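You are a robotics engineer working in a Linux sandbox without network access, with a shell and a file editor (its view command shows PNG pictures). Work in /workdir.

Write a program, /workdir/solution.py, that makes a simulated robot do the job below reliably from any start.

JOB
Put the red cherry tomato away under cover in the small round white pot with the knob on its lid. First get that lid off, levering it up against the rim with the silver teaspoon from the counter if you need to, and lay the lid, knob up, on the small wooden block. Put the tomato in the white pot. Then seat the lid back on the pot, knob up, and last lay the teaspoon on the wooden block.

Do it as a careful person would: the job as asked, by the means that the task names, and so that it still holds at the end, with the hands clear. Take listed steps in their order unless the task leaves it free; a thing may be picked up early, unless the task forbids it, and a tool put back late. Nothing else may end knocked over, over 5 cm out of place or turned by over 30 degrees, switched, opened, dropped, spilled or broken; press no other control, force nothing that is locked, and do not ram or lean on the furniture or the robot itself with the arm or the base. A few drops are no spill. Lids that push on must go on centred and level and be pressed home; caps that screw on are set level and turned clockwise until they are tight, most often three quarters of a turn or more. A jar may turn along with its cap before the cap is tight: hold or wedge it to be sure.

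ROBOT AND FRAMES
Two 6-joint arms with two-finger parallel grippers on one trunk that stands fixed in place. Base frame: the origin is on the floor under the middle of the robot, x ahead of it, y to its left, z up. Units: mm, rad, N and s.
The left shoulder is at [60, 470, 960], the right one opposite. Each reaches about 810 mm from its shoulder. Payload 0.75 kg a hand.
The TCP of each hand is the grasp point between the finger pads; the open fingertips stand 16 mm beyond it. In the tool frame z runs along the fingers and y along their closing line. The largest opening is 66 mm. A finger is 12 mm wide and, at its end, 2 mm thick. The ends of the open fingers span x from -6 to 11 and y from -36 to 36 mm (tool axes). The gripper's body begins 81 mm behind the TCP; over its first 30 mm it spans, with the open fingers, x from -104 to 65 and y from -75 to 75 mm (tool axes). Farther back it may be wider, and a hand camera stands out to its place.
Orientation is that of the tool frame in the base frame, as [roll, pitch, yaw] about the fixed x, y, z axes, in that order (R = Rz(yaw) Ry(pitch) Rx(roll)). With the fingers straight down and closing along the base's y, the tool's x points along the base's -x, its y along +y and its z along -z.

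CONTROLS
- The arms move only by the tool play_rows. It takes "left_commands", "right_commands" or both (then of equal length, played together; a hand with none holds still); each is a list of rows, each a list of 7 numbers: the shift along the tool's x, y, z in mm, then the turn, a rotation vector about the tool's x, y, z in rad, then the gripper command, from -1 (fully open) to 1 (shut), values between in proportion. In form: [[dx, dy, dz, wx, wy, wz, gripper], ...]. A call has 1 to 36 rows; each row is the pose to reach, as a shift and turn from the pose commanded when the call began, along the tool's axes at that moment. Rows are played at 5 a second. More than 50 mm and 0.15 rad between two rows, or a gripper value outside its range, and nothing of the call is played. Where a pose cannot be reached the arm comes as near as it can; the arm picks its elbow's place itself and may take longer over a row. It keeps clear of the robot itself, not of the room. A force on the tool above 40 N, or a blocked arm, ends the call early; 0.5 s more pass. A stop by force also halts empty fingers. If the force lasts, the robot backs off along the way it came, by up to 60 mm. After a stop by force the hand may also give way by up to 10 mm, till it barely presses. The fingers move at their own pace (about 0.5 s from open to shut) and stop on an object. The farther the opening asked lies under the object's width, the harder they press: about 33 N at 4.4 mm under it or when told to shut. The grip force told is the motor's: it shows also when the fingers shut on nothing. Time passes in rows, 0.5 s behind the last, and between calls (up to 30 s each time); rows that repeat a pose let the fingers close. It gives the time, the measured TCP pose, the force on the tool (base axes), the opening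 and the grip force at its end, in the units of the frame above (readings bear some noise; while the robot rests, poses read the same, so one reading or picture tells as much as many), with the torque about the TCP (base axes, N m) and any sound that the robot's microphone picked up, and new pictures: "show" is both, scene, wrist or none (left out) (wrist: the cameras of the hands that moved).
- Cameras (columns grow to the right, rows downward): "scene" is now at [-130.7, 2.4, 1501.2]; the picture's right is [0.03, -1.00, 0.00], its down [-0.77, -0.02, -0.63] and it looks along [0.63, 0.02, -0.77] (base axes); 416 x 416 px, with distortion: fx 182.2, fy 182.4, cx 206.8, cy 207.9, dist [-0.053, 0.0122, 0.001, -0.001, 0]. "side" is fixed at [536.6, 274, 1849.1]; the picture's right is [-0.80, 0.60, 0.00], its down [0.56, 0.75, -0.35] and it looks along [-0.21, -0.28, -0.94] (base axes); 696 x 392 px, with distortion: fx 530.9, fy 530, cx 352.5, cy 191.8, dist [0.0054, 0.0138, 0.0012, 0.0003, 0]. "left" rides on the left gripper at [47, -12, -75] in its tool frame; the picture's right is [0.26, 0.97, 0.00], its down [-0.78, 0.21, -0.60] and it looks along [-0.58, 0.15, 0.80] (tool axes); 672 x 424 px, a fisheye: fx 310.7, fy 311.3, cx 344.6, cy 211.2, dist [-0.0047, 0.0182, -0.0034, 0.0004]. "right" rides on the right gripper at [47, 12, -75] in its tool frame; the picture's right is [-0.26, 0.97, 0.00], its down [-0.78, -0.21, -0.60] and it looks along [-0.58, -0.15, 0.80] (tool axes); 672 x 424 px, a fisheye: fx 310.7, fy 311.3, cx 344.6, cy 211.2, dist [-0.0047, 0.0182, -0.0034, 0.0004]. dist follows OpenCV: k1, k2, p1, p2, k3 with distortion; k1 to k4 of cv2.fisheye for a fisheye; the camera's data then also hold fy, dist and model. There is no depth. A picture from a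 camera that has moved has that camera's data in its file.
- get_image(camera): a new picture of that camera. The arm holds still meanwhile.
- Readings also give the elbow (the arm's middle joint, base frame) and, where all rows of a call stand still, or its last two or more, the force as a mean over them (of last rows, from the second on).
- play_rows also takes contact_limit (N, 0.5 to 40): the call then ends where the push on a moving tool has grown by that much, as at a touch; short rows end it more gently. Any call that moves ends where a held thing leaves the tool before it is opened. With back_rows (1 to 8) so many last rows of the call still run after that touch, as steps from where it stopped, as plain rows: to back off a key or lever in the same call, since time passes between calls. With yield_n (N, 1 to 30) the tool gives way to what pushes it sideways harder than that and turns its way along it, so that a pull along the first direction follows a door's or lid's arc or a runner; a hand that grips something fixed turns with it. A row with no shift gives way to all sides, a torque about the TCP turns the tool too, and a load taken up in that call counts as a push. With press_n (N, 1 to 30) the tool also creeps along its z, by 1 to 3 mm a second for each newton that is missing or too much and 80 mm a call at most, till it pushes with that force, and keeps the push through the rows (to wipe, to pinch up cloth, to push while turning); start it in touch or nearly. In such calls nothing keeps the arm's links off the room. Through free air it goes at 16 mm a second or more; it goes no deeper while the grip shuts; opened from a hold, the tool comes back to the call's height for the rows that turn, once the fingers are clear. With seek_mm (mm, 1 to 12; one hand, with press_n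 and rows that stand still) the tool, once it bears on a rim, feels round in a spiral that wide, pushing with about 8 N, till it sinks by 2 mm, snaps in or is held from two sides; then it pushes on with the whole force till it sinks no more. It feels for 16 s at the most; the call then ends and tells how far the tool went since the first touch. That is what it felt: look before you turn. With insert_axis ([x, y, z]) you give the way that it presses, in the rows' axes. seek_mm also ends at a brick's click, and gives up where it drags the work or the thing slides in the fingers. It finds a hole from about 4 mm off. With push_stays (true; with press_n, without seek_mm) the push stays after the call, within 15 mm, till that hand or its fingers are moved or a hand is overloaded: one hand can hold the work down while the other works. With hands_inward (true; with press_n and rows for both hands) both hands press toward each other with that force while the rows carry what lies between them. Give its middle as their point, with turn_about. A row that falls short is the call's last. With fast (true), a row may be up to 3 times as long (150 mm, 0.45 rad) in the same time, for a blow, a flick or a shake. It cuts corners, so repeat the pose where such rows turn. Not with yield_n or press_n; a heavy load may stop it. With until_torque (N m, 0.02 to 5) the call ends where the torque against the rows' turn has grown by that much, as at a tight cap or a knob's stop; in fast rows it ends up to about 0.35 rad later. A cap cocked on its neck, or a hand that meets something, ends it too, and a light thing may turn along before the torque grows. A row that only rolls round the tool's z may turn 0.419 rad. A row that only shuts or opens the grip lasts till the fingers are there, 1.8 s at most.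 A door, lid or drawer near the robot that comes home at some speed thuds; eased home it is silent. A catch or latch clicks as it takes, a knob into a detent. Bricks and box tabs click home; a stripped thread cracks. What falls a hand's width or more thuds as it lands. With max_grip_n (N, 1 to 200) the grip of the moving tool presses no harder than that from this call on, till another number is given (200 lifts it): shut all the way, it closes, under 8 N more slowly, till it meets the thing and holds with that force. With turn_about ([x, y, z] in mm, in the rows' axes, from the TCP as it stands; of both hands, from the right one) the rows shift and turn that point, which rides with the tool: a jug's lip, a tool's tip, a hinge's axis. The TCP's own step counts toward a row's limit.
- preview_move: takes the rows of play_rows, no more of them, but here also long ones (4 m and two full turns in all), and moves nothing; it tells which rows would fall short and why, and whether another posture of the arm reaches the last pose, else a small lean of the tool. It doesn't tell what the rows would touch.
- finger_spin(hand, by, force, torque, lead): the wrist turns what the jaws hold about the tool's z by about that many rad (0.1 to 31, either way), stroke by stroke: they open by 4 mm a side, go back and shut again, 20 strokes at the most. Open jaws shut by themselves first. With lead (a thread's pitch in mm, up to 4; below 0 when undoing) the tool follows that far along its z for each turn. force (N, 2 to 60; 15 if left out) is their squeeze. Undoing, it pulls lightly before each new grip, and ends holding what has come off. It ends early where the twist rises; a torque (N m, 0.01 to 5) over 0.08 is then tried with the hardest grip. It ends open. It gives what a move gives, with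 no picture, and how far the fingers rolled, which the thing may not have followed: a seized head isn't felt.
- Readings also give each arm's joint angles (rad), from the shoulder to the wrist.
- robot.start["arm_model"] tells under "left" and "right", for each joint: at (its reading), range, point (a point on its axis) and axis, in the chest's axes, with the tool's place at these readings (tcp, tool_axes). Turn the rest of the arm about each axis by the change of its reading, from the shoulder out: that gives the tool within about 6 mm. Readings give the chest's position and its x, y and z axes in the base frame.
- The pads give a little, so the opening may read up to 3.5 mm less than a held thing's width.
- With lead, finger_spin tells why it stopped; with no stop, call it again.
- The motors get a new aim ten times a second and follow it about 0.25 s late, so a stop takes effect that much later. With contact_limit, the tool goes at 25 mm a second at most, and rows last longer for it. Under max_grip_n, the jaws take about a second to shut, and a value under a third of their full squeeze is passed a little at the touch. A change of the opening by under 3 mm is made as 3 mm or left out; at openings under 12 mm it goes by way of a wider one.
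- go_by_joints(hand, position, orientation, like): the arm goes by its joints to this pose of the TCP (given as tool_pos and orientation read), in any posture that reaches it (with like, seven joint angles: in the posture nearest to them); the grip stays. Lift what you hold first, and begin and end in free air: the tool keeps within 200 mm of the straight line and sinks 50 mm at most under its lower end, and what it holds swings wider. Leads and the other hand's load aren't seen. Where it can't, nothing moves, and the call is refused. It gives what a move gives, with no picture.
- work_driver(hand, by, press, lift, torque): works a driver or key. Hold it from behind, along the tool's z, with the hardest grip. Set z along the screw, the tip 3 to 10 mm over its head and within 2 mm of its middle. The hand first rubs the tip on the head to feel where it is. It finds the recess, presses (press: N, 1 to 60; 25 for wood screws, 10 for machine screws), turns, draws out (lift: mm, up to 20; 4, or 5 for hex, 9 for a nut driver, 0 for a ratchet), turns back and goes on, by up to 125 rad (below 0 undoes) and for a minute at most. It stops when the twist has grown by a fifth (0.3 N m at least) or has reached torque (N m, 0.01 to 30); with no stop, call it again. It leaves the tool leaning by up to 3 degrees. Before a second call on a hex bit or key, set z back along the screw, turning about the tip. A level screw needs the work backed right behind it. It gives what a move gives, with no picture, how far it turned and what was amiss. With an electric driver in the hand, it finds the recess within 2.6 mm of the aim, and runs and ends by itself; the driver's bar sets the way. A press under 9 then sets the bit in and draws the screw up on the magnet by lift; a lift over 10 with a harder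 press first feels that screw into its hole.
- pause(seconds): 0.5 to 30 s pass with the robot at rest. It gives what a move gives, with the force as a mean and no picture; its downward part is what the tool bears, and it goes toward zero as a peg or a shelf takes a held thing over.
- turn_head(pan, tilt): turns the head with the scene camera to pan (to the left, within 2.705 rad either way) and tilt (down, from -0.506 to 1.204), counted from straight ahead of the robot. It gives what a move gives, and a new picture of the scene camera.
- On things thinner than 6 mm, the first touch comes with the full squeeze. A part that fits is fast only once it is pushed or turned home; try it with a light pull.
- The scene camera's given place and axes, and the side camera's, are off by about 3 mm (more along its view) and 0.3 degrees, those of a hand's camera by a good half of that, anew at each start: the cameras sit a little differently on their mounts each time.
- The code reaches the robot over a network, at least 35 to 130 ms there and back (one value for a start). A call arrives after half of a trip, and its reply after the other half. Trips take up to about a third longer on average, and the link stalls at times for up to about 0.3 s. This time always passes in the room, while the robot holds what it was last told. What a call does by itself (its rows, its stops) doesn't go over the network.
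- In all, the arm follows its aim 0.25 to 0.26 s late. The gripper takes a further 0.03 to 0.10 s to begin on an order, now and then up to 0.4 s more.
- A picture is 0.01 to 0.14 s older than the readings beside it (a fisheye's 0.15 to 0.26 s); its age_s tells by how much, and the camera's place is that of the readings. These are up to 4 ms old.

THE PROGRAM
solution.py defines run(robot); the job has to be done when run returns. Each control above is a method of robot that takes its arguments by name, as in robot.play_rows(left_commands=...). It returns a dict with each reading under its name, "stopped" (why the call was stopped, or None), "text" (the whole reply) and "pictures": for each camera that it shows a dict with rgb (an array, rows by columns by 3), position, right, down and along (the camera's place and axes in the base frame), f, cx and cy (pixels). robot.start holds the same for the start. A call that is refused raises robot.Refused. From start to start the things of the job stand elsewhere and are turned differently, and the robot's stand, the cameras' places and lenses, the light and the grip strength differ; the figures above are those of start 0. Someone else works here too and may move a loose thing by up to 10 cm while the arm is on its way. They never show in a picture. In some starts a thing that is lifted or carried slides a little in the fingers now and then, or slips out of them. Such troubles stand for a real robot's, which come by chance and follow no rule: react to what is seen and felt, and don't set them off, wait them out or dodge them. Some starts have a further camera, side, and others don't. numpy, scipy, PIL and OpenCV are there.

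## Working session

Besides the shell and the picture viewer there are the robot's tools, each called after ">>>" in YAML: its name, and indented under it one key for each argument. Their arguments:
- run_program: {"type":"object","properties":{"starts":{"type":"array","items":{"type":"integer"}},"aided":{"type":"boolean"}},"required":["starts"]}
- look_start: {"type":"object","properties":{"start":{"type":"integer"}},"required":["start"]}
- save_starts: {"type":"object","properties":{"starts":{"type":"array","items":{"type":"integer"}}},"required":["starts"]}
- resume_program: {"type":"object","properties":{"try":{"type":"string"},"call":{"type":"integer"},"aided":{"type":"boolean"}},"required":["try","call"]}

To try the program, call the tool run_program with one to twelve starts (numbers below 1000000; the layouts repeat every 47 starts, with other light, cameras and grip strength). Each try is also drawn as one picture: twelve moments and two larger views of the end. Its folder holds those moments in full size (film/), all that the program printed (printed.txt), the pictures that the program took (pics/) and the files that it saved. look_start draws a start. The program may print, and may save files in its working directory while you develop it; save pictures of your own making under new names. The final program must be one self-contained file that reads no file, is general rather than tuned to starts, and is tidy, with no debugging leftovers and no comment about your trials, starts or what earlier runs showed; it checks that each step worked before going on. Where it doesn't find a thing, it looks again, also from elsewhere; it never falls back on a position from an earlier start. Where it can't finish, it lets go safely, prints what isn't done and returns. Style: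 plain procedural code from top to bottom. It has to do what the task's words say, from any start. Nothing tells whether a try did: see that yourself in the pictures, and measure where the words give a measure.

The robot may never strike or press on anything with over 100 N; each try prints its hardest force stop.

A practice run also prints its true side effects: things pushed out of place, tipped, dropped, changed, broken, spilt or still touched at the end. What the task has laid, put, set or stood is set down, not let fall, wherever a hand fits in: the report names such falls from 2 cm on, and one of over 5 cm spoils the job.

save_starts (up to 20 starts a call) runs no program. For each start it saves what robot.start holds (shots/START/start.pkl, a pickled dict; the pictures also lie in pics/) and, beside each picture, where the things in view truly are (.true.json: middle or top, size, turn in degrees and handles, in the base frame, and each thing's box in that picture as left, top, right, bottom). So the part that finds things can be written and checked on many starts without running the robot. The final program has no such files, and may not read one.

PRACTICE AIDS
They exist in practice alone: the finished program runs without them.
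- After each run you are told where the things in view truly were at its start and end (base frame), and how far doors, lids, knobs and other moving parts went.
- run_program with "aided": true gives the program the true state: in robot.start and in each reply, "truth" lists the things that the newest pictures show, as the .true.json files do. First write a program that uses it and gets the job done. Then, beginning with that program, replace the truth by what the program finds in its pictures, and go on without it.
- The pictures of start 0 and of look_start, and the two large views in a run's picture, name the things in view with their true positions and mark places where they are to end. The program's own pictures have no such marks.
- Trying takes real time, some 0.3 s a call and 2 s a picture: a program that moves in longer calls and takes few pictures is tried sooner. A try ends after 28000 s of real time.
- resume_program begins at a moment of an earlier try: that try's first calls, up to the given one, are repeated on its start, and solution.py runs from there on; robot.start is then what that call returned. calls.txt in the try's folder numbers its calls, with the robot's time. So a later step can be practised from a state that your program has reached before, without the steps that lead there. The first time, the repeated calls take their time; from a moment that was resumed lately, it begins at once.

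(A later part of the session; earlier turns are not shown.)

```bash
cd /workdir; ls; ls src dev runs; wc src/p1.py; cat src/p1.py
```

```text
dev
lst.py
pics
runs
shots
solution.py
src
start0
dev:
akin.py
an1.py
an2.py
an3.py
an4.py
an5.py
base.py
cam.py
e1.py
e2.py
e3.py
kin.py
mont.py
plot.py
t.py
tv1.py
vis.py

runs:
002_start0
003_start0
004_start0
004_start2
004_start3
004_start5

src:
p1.py
  478  2799 21460 src/p1.py
"""Put the cherry tomato away in the small white pot, close the pot, and lay the teaspoon on the block.

Things are found by fitting their outlines to the pictures. Every fit also calibrates the arm that
carries the camera, so all poses here are true poses in the base frame (mm, rad), not readings.
A pose is a pair (position, rotation matrix); a thing's origin is the middle of its foot.
"""
import cv2
import numpy as np
from scipy.spatial.transform import Rotation

STATE = {}


# ---------------------------------------------------------------- geometry

UP = np.array([0.0, 0.0, 1.0])


def length(v):
    return np.linalg.norm(v, axis=-1)


def unit(v):
    return v / np.maximum(length(v), 1e-12)[..., None]


def turn(vector):
    return Rotation.from_rotvec(vector).as_matrix()


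def turn_vector(matrix):
    return Rotation.from_matrix(matrix).as_rotvec()


def about_z(angle):
    c, s = np.cos(angle), np.sin(angle)
    return np.array([[c, -s, 0], [s, c, 0], [0, 0, 1]])


def about_y(angle):
    c, s = np.cos(angle), np.sin(angle)
    return np.array([[c, 0, s], [0, 1, 0], [-s, 0, c]])


def heading(v):
    return np.arctan2(v[1], v[0])


def tilt(rotation):
    return np.arccos(np.clip(rotation[2, 2], -1, 1))


def carry_over(lever):
    """Maps a small shift and turn of a body to those of its point at the end of the lever."""
    matrix = np.eye(6)
    matrix[:3, 3:] = np.cross(lever, np.eye(3))
    return matrix


# ---------------------------------------------------------------- shapes, each a list of convex parts

def lathe(profile, n=48):
    a = np.arange(n) * 2 * np.pi / n
    return np.concatenate([np.c_[r * np.cos(a), r * np.sin(a), np.full(n, z)] for r, z in profile])


def ellipsoid(radii, centre, n=32, rings=13):
    a = np.linspace(-np.pi / 2, np.pi / 2, rings)
    return lathe(zip(np.cos(a), np.sin(a)), n) * radii + centre


def lattice(xs, ys, zs):
    return np.array([[x, y, z] for x in xs for y in ys for z in zs], float)


def fill(corners, n):
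    return np.concatenate([np.linspace(a, b, n) for i, a in enumerate(corners) for b in corners[:i]])


COUNTER = 915.0
BLOCK_HEIGHT = 40.0
POT_HEIGHT = 65.0
POT_MOUTH = 33.0
LID_SEAT = 58.0

POT = [lathe([(27.5, 0), (27.5, 4)]),
       lathe([(27, 4), (35, 11), (40.8, 19), (43.7, 26), (44.6, 33), (43.7, 41), (41.2, 49), (38.3, 56)]),
       lathe([(38.3, 57), (39.2, 61), (39.2, POT_HEIGHT)])]
LID = [lathe([(32, 0), (32, 7)]),
       lathe([(39.2, 7), (39.2, 9.6), (30, 13.5), (20, 17), (8, 19.5)]),
       lathe([(5, 19), (5, 28)]),
       lathe([(6, 26), (9.2, 28.5), (9.9, 31.5), (9.1, 34.3), (6, 36)])]
COVERED_POT = POT + [part + LID_SEAT * UP for part in LID[1:]]
SHAPES = {
    "pot": POT,
    "lid": LID,
    "block": [np.concatenate([ellipsoid(3, c, 12, 7) for c in lattice((-67, 67), (-37, 37), (3, 37))])],
    "tomato": [ellipsoid([15, 15, 13.8], 13.6 * UP)],
    "spoon": [lathe([(1, 7), (0.7, 2.5), (0.3, 0.3)], 24) * [22, 15, 1] + [49, 0, 0],
              np.concatenate([lattice([x], (-y, y), (1.5, 3.5)) for x, y in ((-70, 7.3), (-58, 9), (29, 2.6))])],
    "crock": [lathe([(48, 0), (59, 15), (60, 60), (57, 118), (35, 128)]), lathe([(9, 125), (13, 140)])],
}
THINGS = list(SHAPES)
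HALF_TURNS = {"block": 1, "spoon": 2}

# Room that each thing takes up, as rounded boxes: half length, half width, corner radius, height.
ROOM = {"pot": [(0, 0, 45, 50), (0, 0, 40, 65)], "lid": [(0, 0, 40, 17), (0, 0, 10, 36)],
        "block": [(70, 40, 0, 40)], "tomato": [(0, 0, 15, 30)], "spoon": [(58, 0, 14, 7)],
        "crock": [(0, 0, 65, 130), (0, 0, 20, 142)]}

# One finger in the tool frame, with y counted from its pad, and the rest of the hand.
FINGER = [np.concatenate([lattice((-4, 8.5), (0, 2.5), [17]), lattice([20], (6, 26), [-40]),
                          lattice([-23], (6, 28), [-57])]),
          np.concatenate([lattice([x], (7, 29), [z]) for x, z in
                          ((20, -39), (26, -45), (27, -53), (19, -62), (19, -81), (-15, -81), (-15, -57))])]
FINGER_POINTS = np.unique(np.concatenate([fill(part, 4) for part in FINGER]).round(), axis=0)
BODY_POINTS = np.concatenate([lattice((-35, 0, 35), np.linspace(-78, 78, 7), (-81, -110, -140)),
                              lattice((-104, -80, -55), (-35, 0, 35), (-81, -125)),
                              lattice((50, 67), (-35, 0, 35), (-72, -95, -120)),
                              lathe([(42, z) for z in (-165, -195, -225)], 8)])


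def shape(name):
    return COVERED_POT if name == "pot" and STATE["covered"] else SHAPES[name]


def both_fingers(points, opening):
    side = points + [0, opening / 2, 0]
    return side, side * [1, -1, 1]


# ---------------------------------------------------------------- kinematics

UPPER_ARM, FOREARM, WRIST_TO_TCP = 305.9, 300.0, 199.7
SHOULDERS = {"left": np.array([60.0, 470.0, 960.0]), "right": np.array([60.0, -470.0, 960.0])}
HANDS = list(SHOULDERS)

# Joint ranges in use: swing, shoulder, elbow, forearm roll, wrist bend, hand roll.
JOINT_LOW = np.array([-2.0, -0.6, 0.42, -1.45, 0.25, -2.9])
JOINT_HIGH = np.array([2.0, 1.33, 2.3, 1.45, 2.1, 2.9])


def tool_pose(hand, q):
    forearm = about_z(q[0]) @ about_y(q[1] + q[2])
    tool = forearm @ about_z(q[3]) @ about_y(q[4]) @ about_z(q[5])
    elbow = SHOULDERS[hand] + UPPER_ARM * (about_z(q[0]) @ about_y(q[1]))[:, 2]
    return elbow + FOREARM * forearm[:, 2] + WRIST_TO_TCP * tool[:, 2], tool


def joints_for(hand, position, rotation):
    wrist = position - WRIST_TO_TCP * rotation[:, 2] - SHOULDERS[hand]
    elbow = np.arccos(np.clip((wrist @ wrist - UPPER_ARM ** 2 - FOREARM ** 2) / (2 * UPPER_ARM * FOREARM), -1, 1))
    shoulder = (np.arctan2(length(wrist[:2]), wrist[2])
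                - np.arctan2(FOREARM * np.sin(elbow), UPPER_ARM + FOREARM * np.cos(elbow)))
    rest = (about_z(heading(wrist)) @ about_y(shoulder + elbow)).T @ rotation
    return np.array([heading(wrist), shoulder, elbow,
                     heading(rest[:, 2]), tilt(rest), np.arctan2(rest[2, 1], -rest[2, 0])])


def in_range(q):
    return bool(np.all((q > JOINT_LOW) & (q < JOINT_HIGH)))


def jacobian(hand, q):
    position, rotation = tool_pose(hand, q)
    nudged = [tool_pose(hand, q + dq) for dq in np.eye(6) * 1e-5]
    return np.array([np.r_[p - position, turn_vector(r @ rotation.T)] for p, r in nudged]).T / 1e-5


def pointing(yaw, lean):
    """Fingers down, their tips leaning out toward yaw; the closing line stays level."""
    return about_z(yaw) @ about_y(np.pi - lean)


def outward(hand, position):
    return heading(position - SHOULDERS[hand])


def read_pose(hand):
    readings = STATE["readings"]
    return (np.array(readings[hand + "_tool_pos"], float),
            Rotation.from_euler("xyz", readings[hand + "_orientation"]).as_matrix())


def true_joints(hand):
    return joints_for(hand, *read_pose(hand)) + STATE["offsets"][hand][:6]


def true_pose(hand):
    return tool_pose(hand, true_joints(hand))


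def opening(hand):
    return STATE["readings"][hand + "_gripper_width"]


# ---------------------------------------------------------------- pictures

def project(view, points):
    """Pixels of points in the base frame."""
    x, y, z = np.moveaxis((points - view["eye"]).astype(np.float32) @ view["axes"].astype(np.float32), -1, 0)
    k = [float(c) for c in view["dist"]]
    if view["model"] == "fisheye":
        r = np.hypot(x, y) + 1e-6
        angle = np.arctan2(r, z)
        a2 = angle * angle
        scale = angle * (1 + a2 * (k[0] + a2 * (k[1] + a2 * (k[2] + a2 * k[3])))) / r
        u, v = x * scale, y * scale
    else:
        x, y = x / np.maximum(z, 1), y / np.maximum(z, 1)
        r2 = np.minimum(x * x + y * y, 4)
        scale = 1 + r2 * (k[0] + r2 * (k[1] + r2 * k[4]))
        u = x * scale + 2 * k[2] * x * y + k[3] * (r2 + 2 * x * x)
        v = y * scale + 2 * k[3] * x * y + k[2] * (r2 + 2 * y * y)
    return np.stack([view["f"] * u + view["cx"], view["fy"] * v + view["cy"]], -1).astype(np.float32)


def sample(image, pixels):
    return cv2.remap(image, np.clip(pixels, -9, 9999).astype(np.float32), None, cv2.INTER_LINEAR)


def blank_out(mask, view, points):
    cv2.fillConvexPoly(mask, cv2.convexHull(np.clip(project(view, points), -999, 1999).astype(np.int32)), 0)


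def make_view(camera, picture):
    """A picture with its camera's pose and a mask of the pixels that the fingers leave free."""
    view = {"dist": np.zeros(5), "model": "radial", "fy": picture["f"], **picture, "camera": camera}
    view["colour"] = np.asarray(picture["rgb"], np.float32)
    view["eye"] = np.array(picture["position"], float)
    view["axes"] = np.array([picture["right"], picture["down"], picture["along"]], float).T
    free = np.ones(view["colour"].shape[:2], np.float32)
    if camera in HANDS:
        position, rotation = read_pose(camera)
        view["joints"] = joints_for(camera, position, rotation)
        view["mount"] = (rotation.T @ (view["eye"] - position), rotation.T @ view["axes"])
        free = cv2.circle(0 * free, (int(view["cx"]), int(view["cy"])), int(1.08 * view["f"]), 1, -1)
        for part in FINGER:
            for finger in both_fingers(fill(part, 8), opening(camera)):
                blank_out(free, view, position + finger @ rotation.T)
        calibrate(view)
    view["free"] = cv2.erode(free, np.ones((9, 9)), borderValue=0)
    return view


def calibrate(view):
    """Gives a hand camera's view the pose that the arm's latest calibration yields."""
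    hand = view["camera"]
    if hand in HANDS:
        offsets = STATE["offsets"][hand]
        view["tool"] = position, rotation = tool_pose(hand, view["joints"] + offsets[:6])
        view["eye"] = position + rotation @ (view["mount"][0] + offsets[6:])
        view["axes"] = rotation @ view["mount"][1]


def take_view(camera):
    return make_view(camera, STATE["robot"].get_image(camera=camera)["pictures"][camera])


def likeness(view, name, floor):
    """A grey picture in which the thing is brighter than what it stands on."""
    red, green, blue = np.moveaxis(view["colour"], 2, 0)
    if name == "block":
        return np.minimum(red, green) - 0.85 * blue
    if name == "tomato":
        return 0.5 * (red - green) * np.clip((green - blue + 6) / 16, 0, 1)
    if name == "crock":
        return 0.5 * (red - green)
    if name == "spoon":
        return blue - green if floor > COUNTER + 20 else (red + green + blue) / 3
    return np.minimum(np.minimum(red, green), blue)


def outline(parts, pose, eye, count):
    """Points on a shape's outline as seen from the eye, and their outward normals."""
    origin, rotation = pose
    rays = [part @ rotation.T + (origin - eye) for part in parts]
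    along = unit(np.concatenate(rays).mean(0))
    across = unit(np.cross(along, [0.3, 0.5, 0.1]))
    sideways = np.stack([across, np.cross(along, across)], 1)
    hulls = []
    for part in rays:
        flat = part @ sideways / np.maximum(part @ along, 1)[:, None]
        first = cv2.convexHull((1000 * flat).astype(np.float32), returnPoints=False)[:, 0]
        second = np.roll(first, -1)
        arc = np.r_[0, np.cumsum(length(flat[second] - flat[first]))]
        hulls.append((part[first], part[second], unit(np.cross(part[second], part[first])), arc))
    step = max(hull[3][-1] for hull in hulls) / count
    points, normals = [], []
    for i, (first, second, normal, arc) in enumerate(hulls):
        s = np.arange(step / 2, arc[-1], step)
        k = np.searchsorted(arc, s) - 1
        spots = first[k] + ((s - arc[k]) / np.diff(arc)[k])[:, None] * (second - first)[k]
        outside = np.ones(len(spots), bool)
        for other in hulls[:i] + hulls[i + 1:]:
            outside &= (spots @ other[2].T).max(1) > 0
        points.append(spots[outside] + eye)
        normals.append(normal[k][outside])
    return np.concatenate(points), np.concatenate(normals)


def search(view, image, free, name, centre, reach):
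    """The likeliest few upright poses of the thing within reach (along x and y) of the centre."""
    distance = length(centre - view["eye"])
    step = max(0.9 * distance / view["f"], 2.5)
    margin = step if name in ("spoon", "tomato") else 1.3 * step
    tiles = np.ceil(np.array(reach) / (0.2 * distance)).astype(int)
    half = np.array(reach) / tiles
    shifts = lattice(*[np.arange(-h, h + step, step) for h in half], [0])[:, None]
    found = []
    for middle in centre + lattice(*[h * np.arange(1 - n, n, 2) for h, n in zip(half, tiles)], [0]):
        if length(project(view, middle) - [view["cx"], view["cy"]]) > 1.5 * view["f"]:
            continue
        for yaw in np.radians(np.arange(0, max(1, 180 * HALF_TURNS.get(name, 0)), 7.5)):
            points, normals = outline(shape(name), (middle, about_z(yaw)), view["eye"], 26)
            inner = project(view, points - margin * normals + shifts)
            outer = project(view, points + 1.3 * margin * normals + shifts)
            seen = sample(free, inner) * sample(free, outer)
            contrast = np.clip((sample(image, inner) - sample(image, outer) - 8) / 35, -1, 1)
            score = (seen * contrast).sum(1) / (seen.sum(1) + 0.3 * len(points))
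            found.append((score.max(), middle + shifts[score.argmax(), 0], yaw))
    best = []
    for score, position, yaw in sorted(found, key=lambda item: -item[0]):
        if len(best) < 4 and score > 0.1 and all(length(position - p) > 10 or abs(yaw - y) > 0.4 for p, y in best):
            best.append((position, yaw))
    return [(position, about_z(yaw)) for position, yaw in best]


def find_edges(view, image, free, name, pose, reach):
    """For the visible outline: pixels per mm, how far out the nearest edge lies, and its strength."""
    points, normals = outline(shape(name), pose, view["eye"], 140)
    pixels = project(view, points)
    across = project(view, points + normals) - pixels
    s = np.arange(-reach - 1.5, reach + 1.6, 0.5)
    probes = pixels[:, None] + s[:, None] * unit(across)[:, None]
    values = sample(image, probes)
    drop = (values[:, :-4] - values[:, 4:]) * sample(free, probes)[:, 2:-2]
    s = s[2:-2]
    j = np.argmax((drop * np.exp(-0.5 * (s / reach) ** 2))[:, 1:-1], 1) + 1
    before, strength, after = (drop[np.arange(len(j)), j + d] for d in (-1, 0, 1))
    offset = s[j] + 0.25 * np.clip((after - before) / np.maximum(2 * strength - before - after, 1e-3), -1, 1)
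    seen = sample(free, pixels[None])[0] > 0.99
    return seen.mean(), [a[seen] for a in (points, normals, length(across), offset, strength)]


def fit(view, image, free, name, guess, spread):
    """Fits the outline to the picture's edges; spread is the guess's uncertainty (shift, turn)."""
    origin, rotation = guess
    prior = np.diag(1 / np.r_[spread, 0.5] ** 2)
    pixels_per_mm = view["f"] / length(origin - view["eye"])
    blur = 0.0
    for reach in np.round(np.geomspace(max(3, (4 if name == "spoon" else 7) * pixels_per_mm), 2.5, 12)):
        share, (points, normals, scale, offset, strength) = find_edges(
            view, image, free, name, (origin, rotation), reach)
        if share < 0.2:
            return None
        offset = offset - blur
        slope = np.c_[normals * scale[:, None], np.cross(points - origin, normals) * scale[:, None], 1 + 0 * scale]
        weight = np.clip(strength / 35, 0, 1) / (1 + (3 * offset / reach) ** 2) * 0.2 * min(1, pixels_per_mm)
        information = prior + slope.T @ (slope * weight[:, None])
        drift = np.r_[origin - guess[0], turn_vector(rotation @ guess[1].T), blur]
        change = np.linalg.solve(information, slope.T @ (weight * offset) - prior @ drift)
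        origin, rotation, blur = origin + change[:3], turn(change[3:6]) @ rotation, blur + change[6]
    matched = (abs(offset) < np.clip(0.6 * pixels_per_mm, 0.9, 2)) * np.clip((strength - 6) / 12, 0, 1)
    return {"pose": (origin, rotation), "covariance": np.linalg.inv(information)[:6, :6],
            "quality": matched.mean() * share / (share + 0.08) * 1.08, "share": share}


def free_pixels(view, name):
    """The view's mask without the other things that hide this one or have its colour."""
    free = view["free"].copy()
    others = {other: pose_of(other, view.get("tool")) for other in STATE["poses"] if other != name}
    for other, (origin, rotation) in others.items():
        hides = {"block": ("pot", "lid"), "pot": ("lid", "tomato"), "spoon": ("pot",), "lid": ("pot",)}
        if other in hides.get(name, ()) and not STATE["covered"] * (other == "lid"):
            for part in shape(other):
                blank_out(free, view, origin + 1.06 * part @ rotation.T)
    return free


def spot(view, name, centre, reach):
    """The best fit of the thing standing near the centre, or None if the picture does not show it."""
    image, free = likeness(view, name, centre[2]), free_pixels(view, name)
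    if view["camera"] in HANDS:
        doubt = np.sqrt(STATE["covariance"].diagonal()[slot(view["camera"])][:5].sum())
        spread = [30, 30, 6 + 200 * doubt, 0.03 + doubt, 0.03 + doubt, 0.5]
    else:
        spread = [30, 30, 2, 0.01, 0.01, 0.5]
    guesses = search(view, image, free, name, centre, reach)
    fits = [fit(view, image, free, name, guess, spread) for guess in guesses]
    fits = [f for f in fits if f and f["quality"] > 0.55 and tilt(f["pose"][1]) < 4 * spread[3] + 0.1
            and abs(f["pose"][0][2] - centre[2]) < 3 * spread[2]]
    return max(fits, key=lambda f: f["quality"], default=None)


# ---------------------------------------------------------------- what is known of the arms and the things

# One Kalman filter holds each arm's six joint offsets and camera shift, and each thing's pose.
OFFSET_SPREAD = np.array([0.022, 0.009, 0.012, 0.05, 0.03, 0.04, 1, 1, 1])
OFFSET_DRIFT = np.array([0.001, 0.001, 0.0015, 0.003, 0.003, 0.004, 0, 0, 0])


def slot(name):
    first = 9 * HANDS.index(name) if name in HANDS else 18 + 6 * THINGS.index(name)
    return slice(first, first + (9 if name in HANDS else 6))


def pose_of(name, tool=None):
    if name == STATE["held"]:
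        position, rotation = tool or true_pose(STATE["holder"])
        return position + rotation @ STATE["in_hand"][0], rotation @ STATE["in_hand"][1]
    return STATE["poses"][name]


def stands_at(name, pose, floor, doubt=40):
    """Notes that the thing stands upright on the floor, and forgets where it stood before."""
    STATE["poses"][name] = (np.r_[pose[0][:2], floor], about_z(heading(pose[1][:, 0])))
    covariance, place = STATE["covariance"], slot(name)
    covariance[place, :] = covariance[:, place] = 0
    lying = 0.05 if name == "tomato" else 0.006
    covariance[place, place] = np.diag(np.array([doubt, doubt, 0.4, lying, lying, 0.5]) ** 2)


def learn(view, name, fitted, floor):
    """Lets a fit correct both the thing's pose and the calibration of the arm that saw it."""
    hand, (origin, rotation) = view["camera"], fitted["pose"]
    lever = carry_over(origin - view["eye"])
    wobble = [0.3] * 3 + [0.002] * 3 if hand in HANDS else [3] * 3 + [0.005] * 3
    noise = fitted["covariance"] + lever @ np.diag(wobble) ** 2 @ lever.T
    covariance = STATE["covariance"]
    sees = np.zeros((6, len(covariance)))
    sees[:, slot(name)] = np.eye(6)
    if hand in HANDS:
        moves = carry_over(origin - view["tool"][0]) @ jacobian(hand, view["joints"])
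        sees[:, slot(hand)] = -np.c_[moves, np.r_[view["tool"][1], np.zeros((3, 3))]]
        travelled = length(view["joints"] - STATE["last_look"].get(hand, view["joints"]))
        covariance[slot(hand), slot(hand)] += np.diag(OFFSET_DRIFT ** 2) * min(1, 2 * travelled)
        STATE["last_look"][hand] = view["joints"]
    for moved in (name not in STATE["poses"], True):
        if moved:
            stands_at(name, fitted["pose"], floor)
        known, turned = STATE["poses"][name]
        seen = rotation @ about_z(np.pi) if name == "block" and rotation[:, 0] @ turned[:, 0] < 0 else rotation
        surprise = np.r_[origin - known, turn_vector(seen @ turned.T) if name in HALF_TURNS
                         else np.r_[np.cross(turned[:, 2], rotation[:, 2])[:2], 0]]
        expected = noise + sees @ covariance @ sees.T
        misfit = surprise @ np.linalg.solve(expected, surprise)
        if misfit < 30 and abs(known[2] - floor) < 10:
            break
    if misfit > 60:
        return False
    gain = np.linalg.solve(expected, sees @ covariance).T
    change = gain @ surprise
    covariance -= gain @ expected @ gain.T
    for arm in HANDS:
        STATE["offsets"][arm] = STATE["offsets"][arm] + change[slot(arm)]
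    for thing, (position, turned) in STATE["poses"].items():
        STATE["poses"][thing] = (position + change[slot(thing)][:3], turn(change[slot(thing)][3:]) @ turned)
    calibrate(view)
    return True


def sight(view, name, reach):
    """Looks for the thing round its known place; True if the picture shows it there."""
    centre = STATE["poses"][name][0]
    fitted = spot(view, name, centre, (reach, reach))
    return fitted is not None and learn(view, name, fitted, centre[2])


def begin(robot):
    STATE.update(robot=robot, readings=robot.start, covered=True, held=None, holder=None, in_hand=None,
                 poses={}, last_look={}, aims={}, anchored={}, grips={hand: -1.0 for hand in HANDS},
                 offsets={hand: np.zeros(9) for hand in HANDS},
                 covariance=np.diag(np.r_[OFFSET_SPREAD, OFFSET_SPREAD, np.ones(6 * len(THINGS))] ** 2))


WORK_CENTRE = np.array([480.0, 0.0, COUNTER])
WORK_REACH = (230, 440)
```

```bash
cd /workdir; cat dev/base.py; echo ------; cat dev/cam.py; echo ------; cat dev/tv1.py; echo -----; cat dev/e3.py; echo ----; cat dev/akin.py; ls runs/*; cat lst.py
```

```text
import pickle, time
import numpy as np
import cv2
from scipy.spatial.transform import Rotation as Rot

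S = {}
LOG = []

def down(yaw=0.0, pitch=0.0):
    return Rot.from_euler('z', yaw).as_matrix() @ Rot.from_euler('y', -pitch).as_matrix() @ np.diag([-1., 1, -1])

def note(r, tag=''):
    S['r'] = r
    if r.get('truth'):
        t = r['truth']
        if isinstance(t, dict): t = t.get('things', t)
        try:
            for x in t: S['truth'][x['name']] = x
        except Exception as e:
            print('truth?', t)
    LOG.append((tag, {k: v for k, v in r.items()}))
    return r

def pose(h):
    r = S['last']
    return np.array(r[h + '_tool_pos']), Rot.from_euler('xyz', r[h + '_orientation']).as_matrix()

def show(h, tag):
    r = S['last']
    print(f"{tag:14s} t={r['clock']:.1f} p={r[h+'_tool_pos']} o={r[h+'_orientation']} F={r[h+'_ft_force']} w={r[h+'_gripper_width']} g={r[h+'_grip_force']} stop={r['stopped']}", r.get('sound', ''))

def rows(h, rws, tag='', **kw):
    r = S['robot'].play_rows(**{h + '_commands': [[float(x) for x in w] for w in rws]}, **kw)
    S['last'] = {**S['last'], **r}
    note(r, tag); show(h, tag)
    return r

def move(h, p, R=None, g=None, step=30., turn=0.12, hold=0, tag='move', **kw):
    p0, R0 = pose(h)
    if g is not None: S['g'][h] = g
    d = R0.T @ (np.array(p, float) - p0)
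    w = np.zeros(3) if R is None else Rot.from_matrix(R0.T @ R).as_rotvec()
    n = int(max(1, np.ceil(np.linalg.norm(d) / step), np.ceil(np.linalg.norm(w) / turn)))
    n = min(n, 36 - hold)
    rws = [[*(d * k / n), *(w * k / n), S['g'][h]] for k in list(range(1, n + 1)) + [n] * hold]
    print('   want', np.round(p, 1))
    return rows(h, rws, tag, **kw)

def grip(h, g, n=3, **kw):
    S['g'][h] = g
    return rows(h, [[0, 0, 0, 0, 0, 0, g]] * n, 'grip', **kw)

def pic(cam, tag=''):
    r = S['robot'].get_image(camera=cam)
    r = dict(r); r['_state'] = {k: v for k, v in S['last'].items() if k != 'pictures'}
    note(r, 'pic ' + tag)
    return r['pictures'][cam]

def tr(name):
    return S['truth'][name]

def run(robot):
    S.update(robot=robot, last=robot.start, truth={}, g={'left': -1, 'right': -1})
    note(robot.start, 'start')
    try:
        main(robot)
    finally:
        pickle.dump(LOG, open('log.pkl', 'wb'))

SH = {'left': np.array([60., 470.]), 'right': np.array([60., -470.])}
def azim(h, p):
    d = np.array(p[:2]) - SH[h]
    return np.arctan2(d[1], d[0])

def gbj(h, p, R):
    r = S['robot'].go_by_joints(hand=h, position=[float(x) for x in p], orientation=[float(x) for x in Rot.from_matrix(R).as_euler('xyz')])
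    S['last'] = {**S['last'], **r}; note(r, 'gbj'); S.setdefault('cmd', {})[h] = (np.array(p, float), R); err(h, 'gbj')

def err(h, tag):
    p, R = pose(h); c, C = S['cmd'][h]; r = S['last']
    LOG[-1][1]['_cmd'] = (h, c, C)
    print(f"{tag:8s} t={r['clock']:.1f} cmd={c.round(1)} e={(p-c).round(1)} er={(Rot.from_matrix(C.T@R).as_rotvec()*1000).round()} q={r[h+'_joint angles']} F={r[h+'_ft_force']} w={r[h+'_gripper_width']} g={r[h+'_grip_force']} {r['stopped'] or ''}", [l for l in r['text'].split('\n') if 'sound' in l or 'reach' in l or 'heard' in l] or '')

def pause(h, s=0.5):
    r = S['robot'].pause(seconds=s)
    S['last'] = {**S['last'], **r}; note(r, 'pause'); err(h, 'pause')

def cmove(h, p=None, R=None, g=None, step=30., turn=0.12, hold=0, tag='cmove', **kw):
    p0, R0 = S['cmd'][h]
    if g is not None: S['g'][h] = g
    if R is None: R = R0
    if p is None: p = p0
    d = R0.T @ (np.array(p, float) - p0)
    w = Rot.from_matrix(R0.T @ R).as_rotvec()
    n = int(max(1, np.ceil(np.linalg.norm(d) / step), np.ceil(np.linalg.norm(w) / turn)))
    n = min(n, 36 - hold)
    rws = [[float(x) for x in [*(d * k / n), *(w * k / n), S['g'][h]]] for k in list(range(1, n + 1)) + [n] * hold]
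    r = S['robot'].play_rows(**{h + '_commands': rws}, **kw)
    S['last'] = {**S['last'], **r}; note(r, tag)
    S['cmd'][h] = (np.array(p, float), R)
    err(h, tag)
    return r

def settle(h, p, R, n=3):
    for i in range(n):
        a, A = pose(h); c, C = S['cmd'][h]
        if np.linalg.norm(p - a) < 1: break
        cmove(h, c + (p - a), R @ A.T @ C, hold=3, tag='settle')
------
import numpy as np, cv2, json, pickle, glob
from scipy.spatial.transform import Rotation as Rot
np.set_printoptions(suppress=True,linewidth=200)
def load(f):
    c=json.load(open(f.replace('.png','.json'))); c={k:(np.array(v) if isinstance(v,list) else v) for k,v in c.items()}
    c['rgb']=cv2.imread(f)[:,:,::-1].copy(); return c
def axes(c):
    U,_,V=np.linalg.svd(np.array([c['right'],c['down'],c['along']]).T); return U@V
def lens(c,X):
    x,y,z=X[...,0],X[...,1],X[...,2]; k=c['dist']
    if c['model']=='fisheye':
        r=np.hypot(x,y)+1e-9;t=np.arctan2(r,z);t2=t*t
        s=t*(1+t2*(k[0]+t2*(k[1]+t2*(k[2]+t2*k[3]))))/r;u,v=x*s,y*s
    else:
        x,y=x/z,y/z;r2=x*x+y*y;s=1+r2*(k[0]+r2*(k[1]+r2*k[4]))
        u=x*s+2*k[2]*x*y+k[3]*(r2+2*x*x);v=y*s+k[2]*(r2+2*y*y)+2*k[3]*x*y
    return np.stack([c['f']*u+c['cx'],c['fy']*v+c['cy']],-1)
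def proj(c,P): return lens(c,(np.asarray(P,float)-c['position'])@axes(c))
def look(c,P,half,n=500):
    z=np.array(P,float)-c['position'];z/=np.linalg.norm(z);x=np.cross(z,[0,0,1.]);x/=np.linalg.norm(x);y=np.cross(z,x)
    g=np.linspace(-half,half,n);uv=proj(c,np.array(P)+g[None,:,None]*x+g[:,None,None]*y).astype(np.float32)
    return cv2.remap(c['rgb'],uv[...,0],uv[...,1],cv2.INTER_CUBIC)
def logpics(run,cams=('left','right')):
    out=[]
    T={}
    for t,r in pickle.load(open(f'/workdir/runs/{run}/log.pkl','rb')):
        for x in r.get('truth') or []: T[x['name']]=x
        for n,c in (r.get('pictures') or {}).items():
            if n in cams:
                c=dict(c);c['name']=n;c['state']=r.get('_state',r);c['truth']=dict(T);c['tag']=t;out.append(c)
    return out
def grid(im,k=2,step=50):
    im=cv2.resize(im,None,fx=k,fy=k,interpolation=cv2.INTER_CUBIC)
    for x in range(0,im.shape[1]//k,step):
        for y in range(0,im.shape[0]//k,step): cv2.circle(im,(x*k,y*k),2,(255,255,0),-1)
        cv2.putText(im,str(x),(x*k,12),0,.45,(255,255,0))
    for y in range(0,im.shape[0]//k,step): cv2.putText(im,str(y),(2,y*k),0,.45,(255,255,0))
    return im
------
import sys,time,pickle; sys.path.insert(0,'/workdir/dev'); sys.path.insert(0,'/workdir')
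exec(open('/workdir/src/p1.py').read())
from lst import truth
from mont import mont
import types
np.set_printoptions(suppress=True,linewidth=200)
NM={'pot':'sugar bowl','block':'spoon rest block','tomato':'cherry tomato','spoon':'teaspoon','crock':'salt crock'}
cam=sys.argv[1]
for s in range(20):
    d=pickle.load(open(f'/workdir/shots/{s}/start.pkl','rb'));T=truth(s)
    begin(types.SimpleNamespace(start=d))
    v=make_view(cam,d['pictures'][cam]);o=f'{s:2d}';t0=time.time()
    for n in ['pot','block','tomato','crock','spoon']:
        f=spot(v,n,WORK_CENTRE,WORK_REACH)
        if f is None: o+=f' | {n} NONE';continue
        ok=learn(v,n,f,COUNTER)
        t=T.get(NM[n]);e=(STATE['poses'][n][0][:2]-t['centre'][:2]).round() if t else STATE['poses'][n][0][:2].round()
        o+=f" | {n} {e} q{f['quality']:.2f}"+('' if ok else ' REJ')
        if n in HALF_TURNS: o+=f" {(np.degrees(heading(f['pose'][1][:,0]))-t['yaw']+90*HALF_TURNS[n])%(180*HALF_TURNS[n])-90*HALF_TURNS[n]:.0f}"
    print(o,round(time.time()-t0,1),flush=True)
-----
def main(robot):
    rng=np.random.default_rng(1)
    gbj('right',[300,-420,1150],down(0.2))
    pot=np.array(tr('sugar bowl')['centre']); blk=np.array(tr('spoon rest block')['centre'])
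    for h in ['left','right']:
        sg=1 if h=='left' else -1
        gbj(h,[300,sg*300,1130],down(-sg*0.6,0.1))
        k=0
        while k<(14 if h=='left' else 8):
            p=np.array([rng.uniform(300,520),rng.uniform(-50,330) if h=='left' else rng.uniform(-300,0),rng.uniform(1055,1130)])
            if h=='right': p[0]=rng.uniform(280,420)
            R=down(azim(h,p)+rng.uniform(-.8,.8),rng.uniform(-0.3,0.5))
            c,C=S['cmd'][h]
            w=Rot.from_matrix(C.T@R).as_rotvec()
            if not all(okq(aik(h,c+(p-c)*t,C@Rot.from_rotvec(w*t).as_matrix())) for t in np.linspace(0,1,10)): continue
            k+=1
            cmove(h,p,R,hold=3,step=25)
            a=aik(h,p,R); 
            s=rng.choice([-1,1],6); s[2]=-s[1]
            b=a+s*[.03,.07,.09,.04,.05,.04]
            if okq(b) and afk(h,b)[0][2]>1050: cmove(h,*afk(h,b),hold=4,step=8,tag='small')
            pic(h)
            if k%4==0: pic('side')
        gbj(h,[280,sg*440,1150],down(-sg*0.2))
    pic('scene')
----
UPPER, FORE, HAND = 305.9, 300.0, 199.7
SHOULDER = {'left': np.array([60., 470, 960]), 'right': np.array([60., -470, 960])}
def rz(a):
    c, s = np.cos(a), np.sin(a); return np.array([[c, -s, 0], [s, c, 0], [0, 0, 1.]])
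def ry(a):
    c, s = np.cos(a), np.sin(a); return np.array([[c, 0, s], [0, 1., 0], [-s, 0, c]])
def afk(h, a):
    F = rz(a[0]) @ ry(a[1] + a[2])
    R = F @ rz(a[3]) @ ry(a[4]) @ rz(a[5])
    return SHOULDER[h] + UPPER * (rz(a[0]) @ ry(a[1]))[:, 2] + FORE * F[:, 2] + HAND * R[:, 2], R
def aik(h, p, R):
    w = p - HAND * R[:, 2] - SHOULDER[h]
    c = (w @ w - UPPER**2 - FORE**2) / (2 * UPPER * FORE)
    e = np.arccos(np.clip(c, -1, 1))
    s = np.arctan2(np.hypot(w[0], w[1]), w[2]) - np.arctan2(FORE * np.sin(e), UPPER + FORE * np.cos(e))
    az = np.arctan2(w[1], w[0])
    M = (rz(az) @ ry(s + e)).T @ R
    return np.array([az, s, e, np.arctan2(M[1, 2], M[0, 2]), np.arccos(np.clip(M[2, 2], -1, 1)), np.arctan2(M[2, 1], -M[2, 0])])
def okq(a):
    return a[2] > 0.35 and a[1] < 1.35 and 0.4 < a[4] < 2.1 and abs(a[3]) < 1.5 and abs(a[5]) < 2.9
runs/002_start0:
calls.txt
film.png
log.pkl
printed.txt
solution.py

runs/003_start0:
calls.txt
film.png
log.pkl
printed.txt
solution.py

runs/004_start0:
calls.txt
film.png
log.pkl
printed.txt
solution.py

runs/004_start2:
calls.txt
film.png
log.pkl
printed.txt
solution.py

runs/004_start3:
calls.txt
film.png
log.pkl
printed.txt
solution.py

runs/004_start5:
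calls.txt
film.png
log.pkl
printed.txt
solution.py
import json,glob,sys,pickle
def truth(s):
    T={}
    for f in glob.glob(f'shots/{s}/pics/*.true.json'):
        d=json.load(open(f))
        for t in d.get('things',[]): T[t['name']]=t
    return T
if __name__=='__main__':
  for s in sorted(int(x.split('/')[1]) for x in glob.glob('shots/*')):
    T=truth(s)
    d=pickle.load(open(f'shots/{s}/start.pkl','rb'))
    o=f'{s:3d} '
    for n in ['sugar bowl','teaspoon','spoon rest block','cherry tomato']:
        t=T.get(n)
        if t: o+=f"| {n[:5]} {[int(x) for x in t['centre']]} {[int(x) for x in t['size']]} {t['yaw']:.0f} "
    t=T['sugar bowl lid']; o+=f"lid {t['size']} {t['foot_top_z']}"
    print(o,'side' in d, d['head pan, tilt'], d['left_tool_pos'],d['right_tool_pos'])
```

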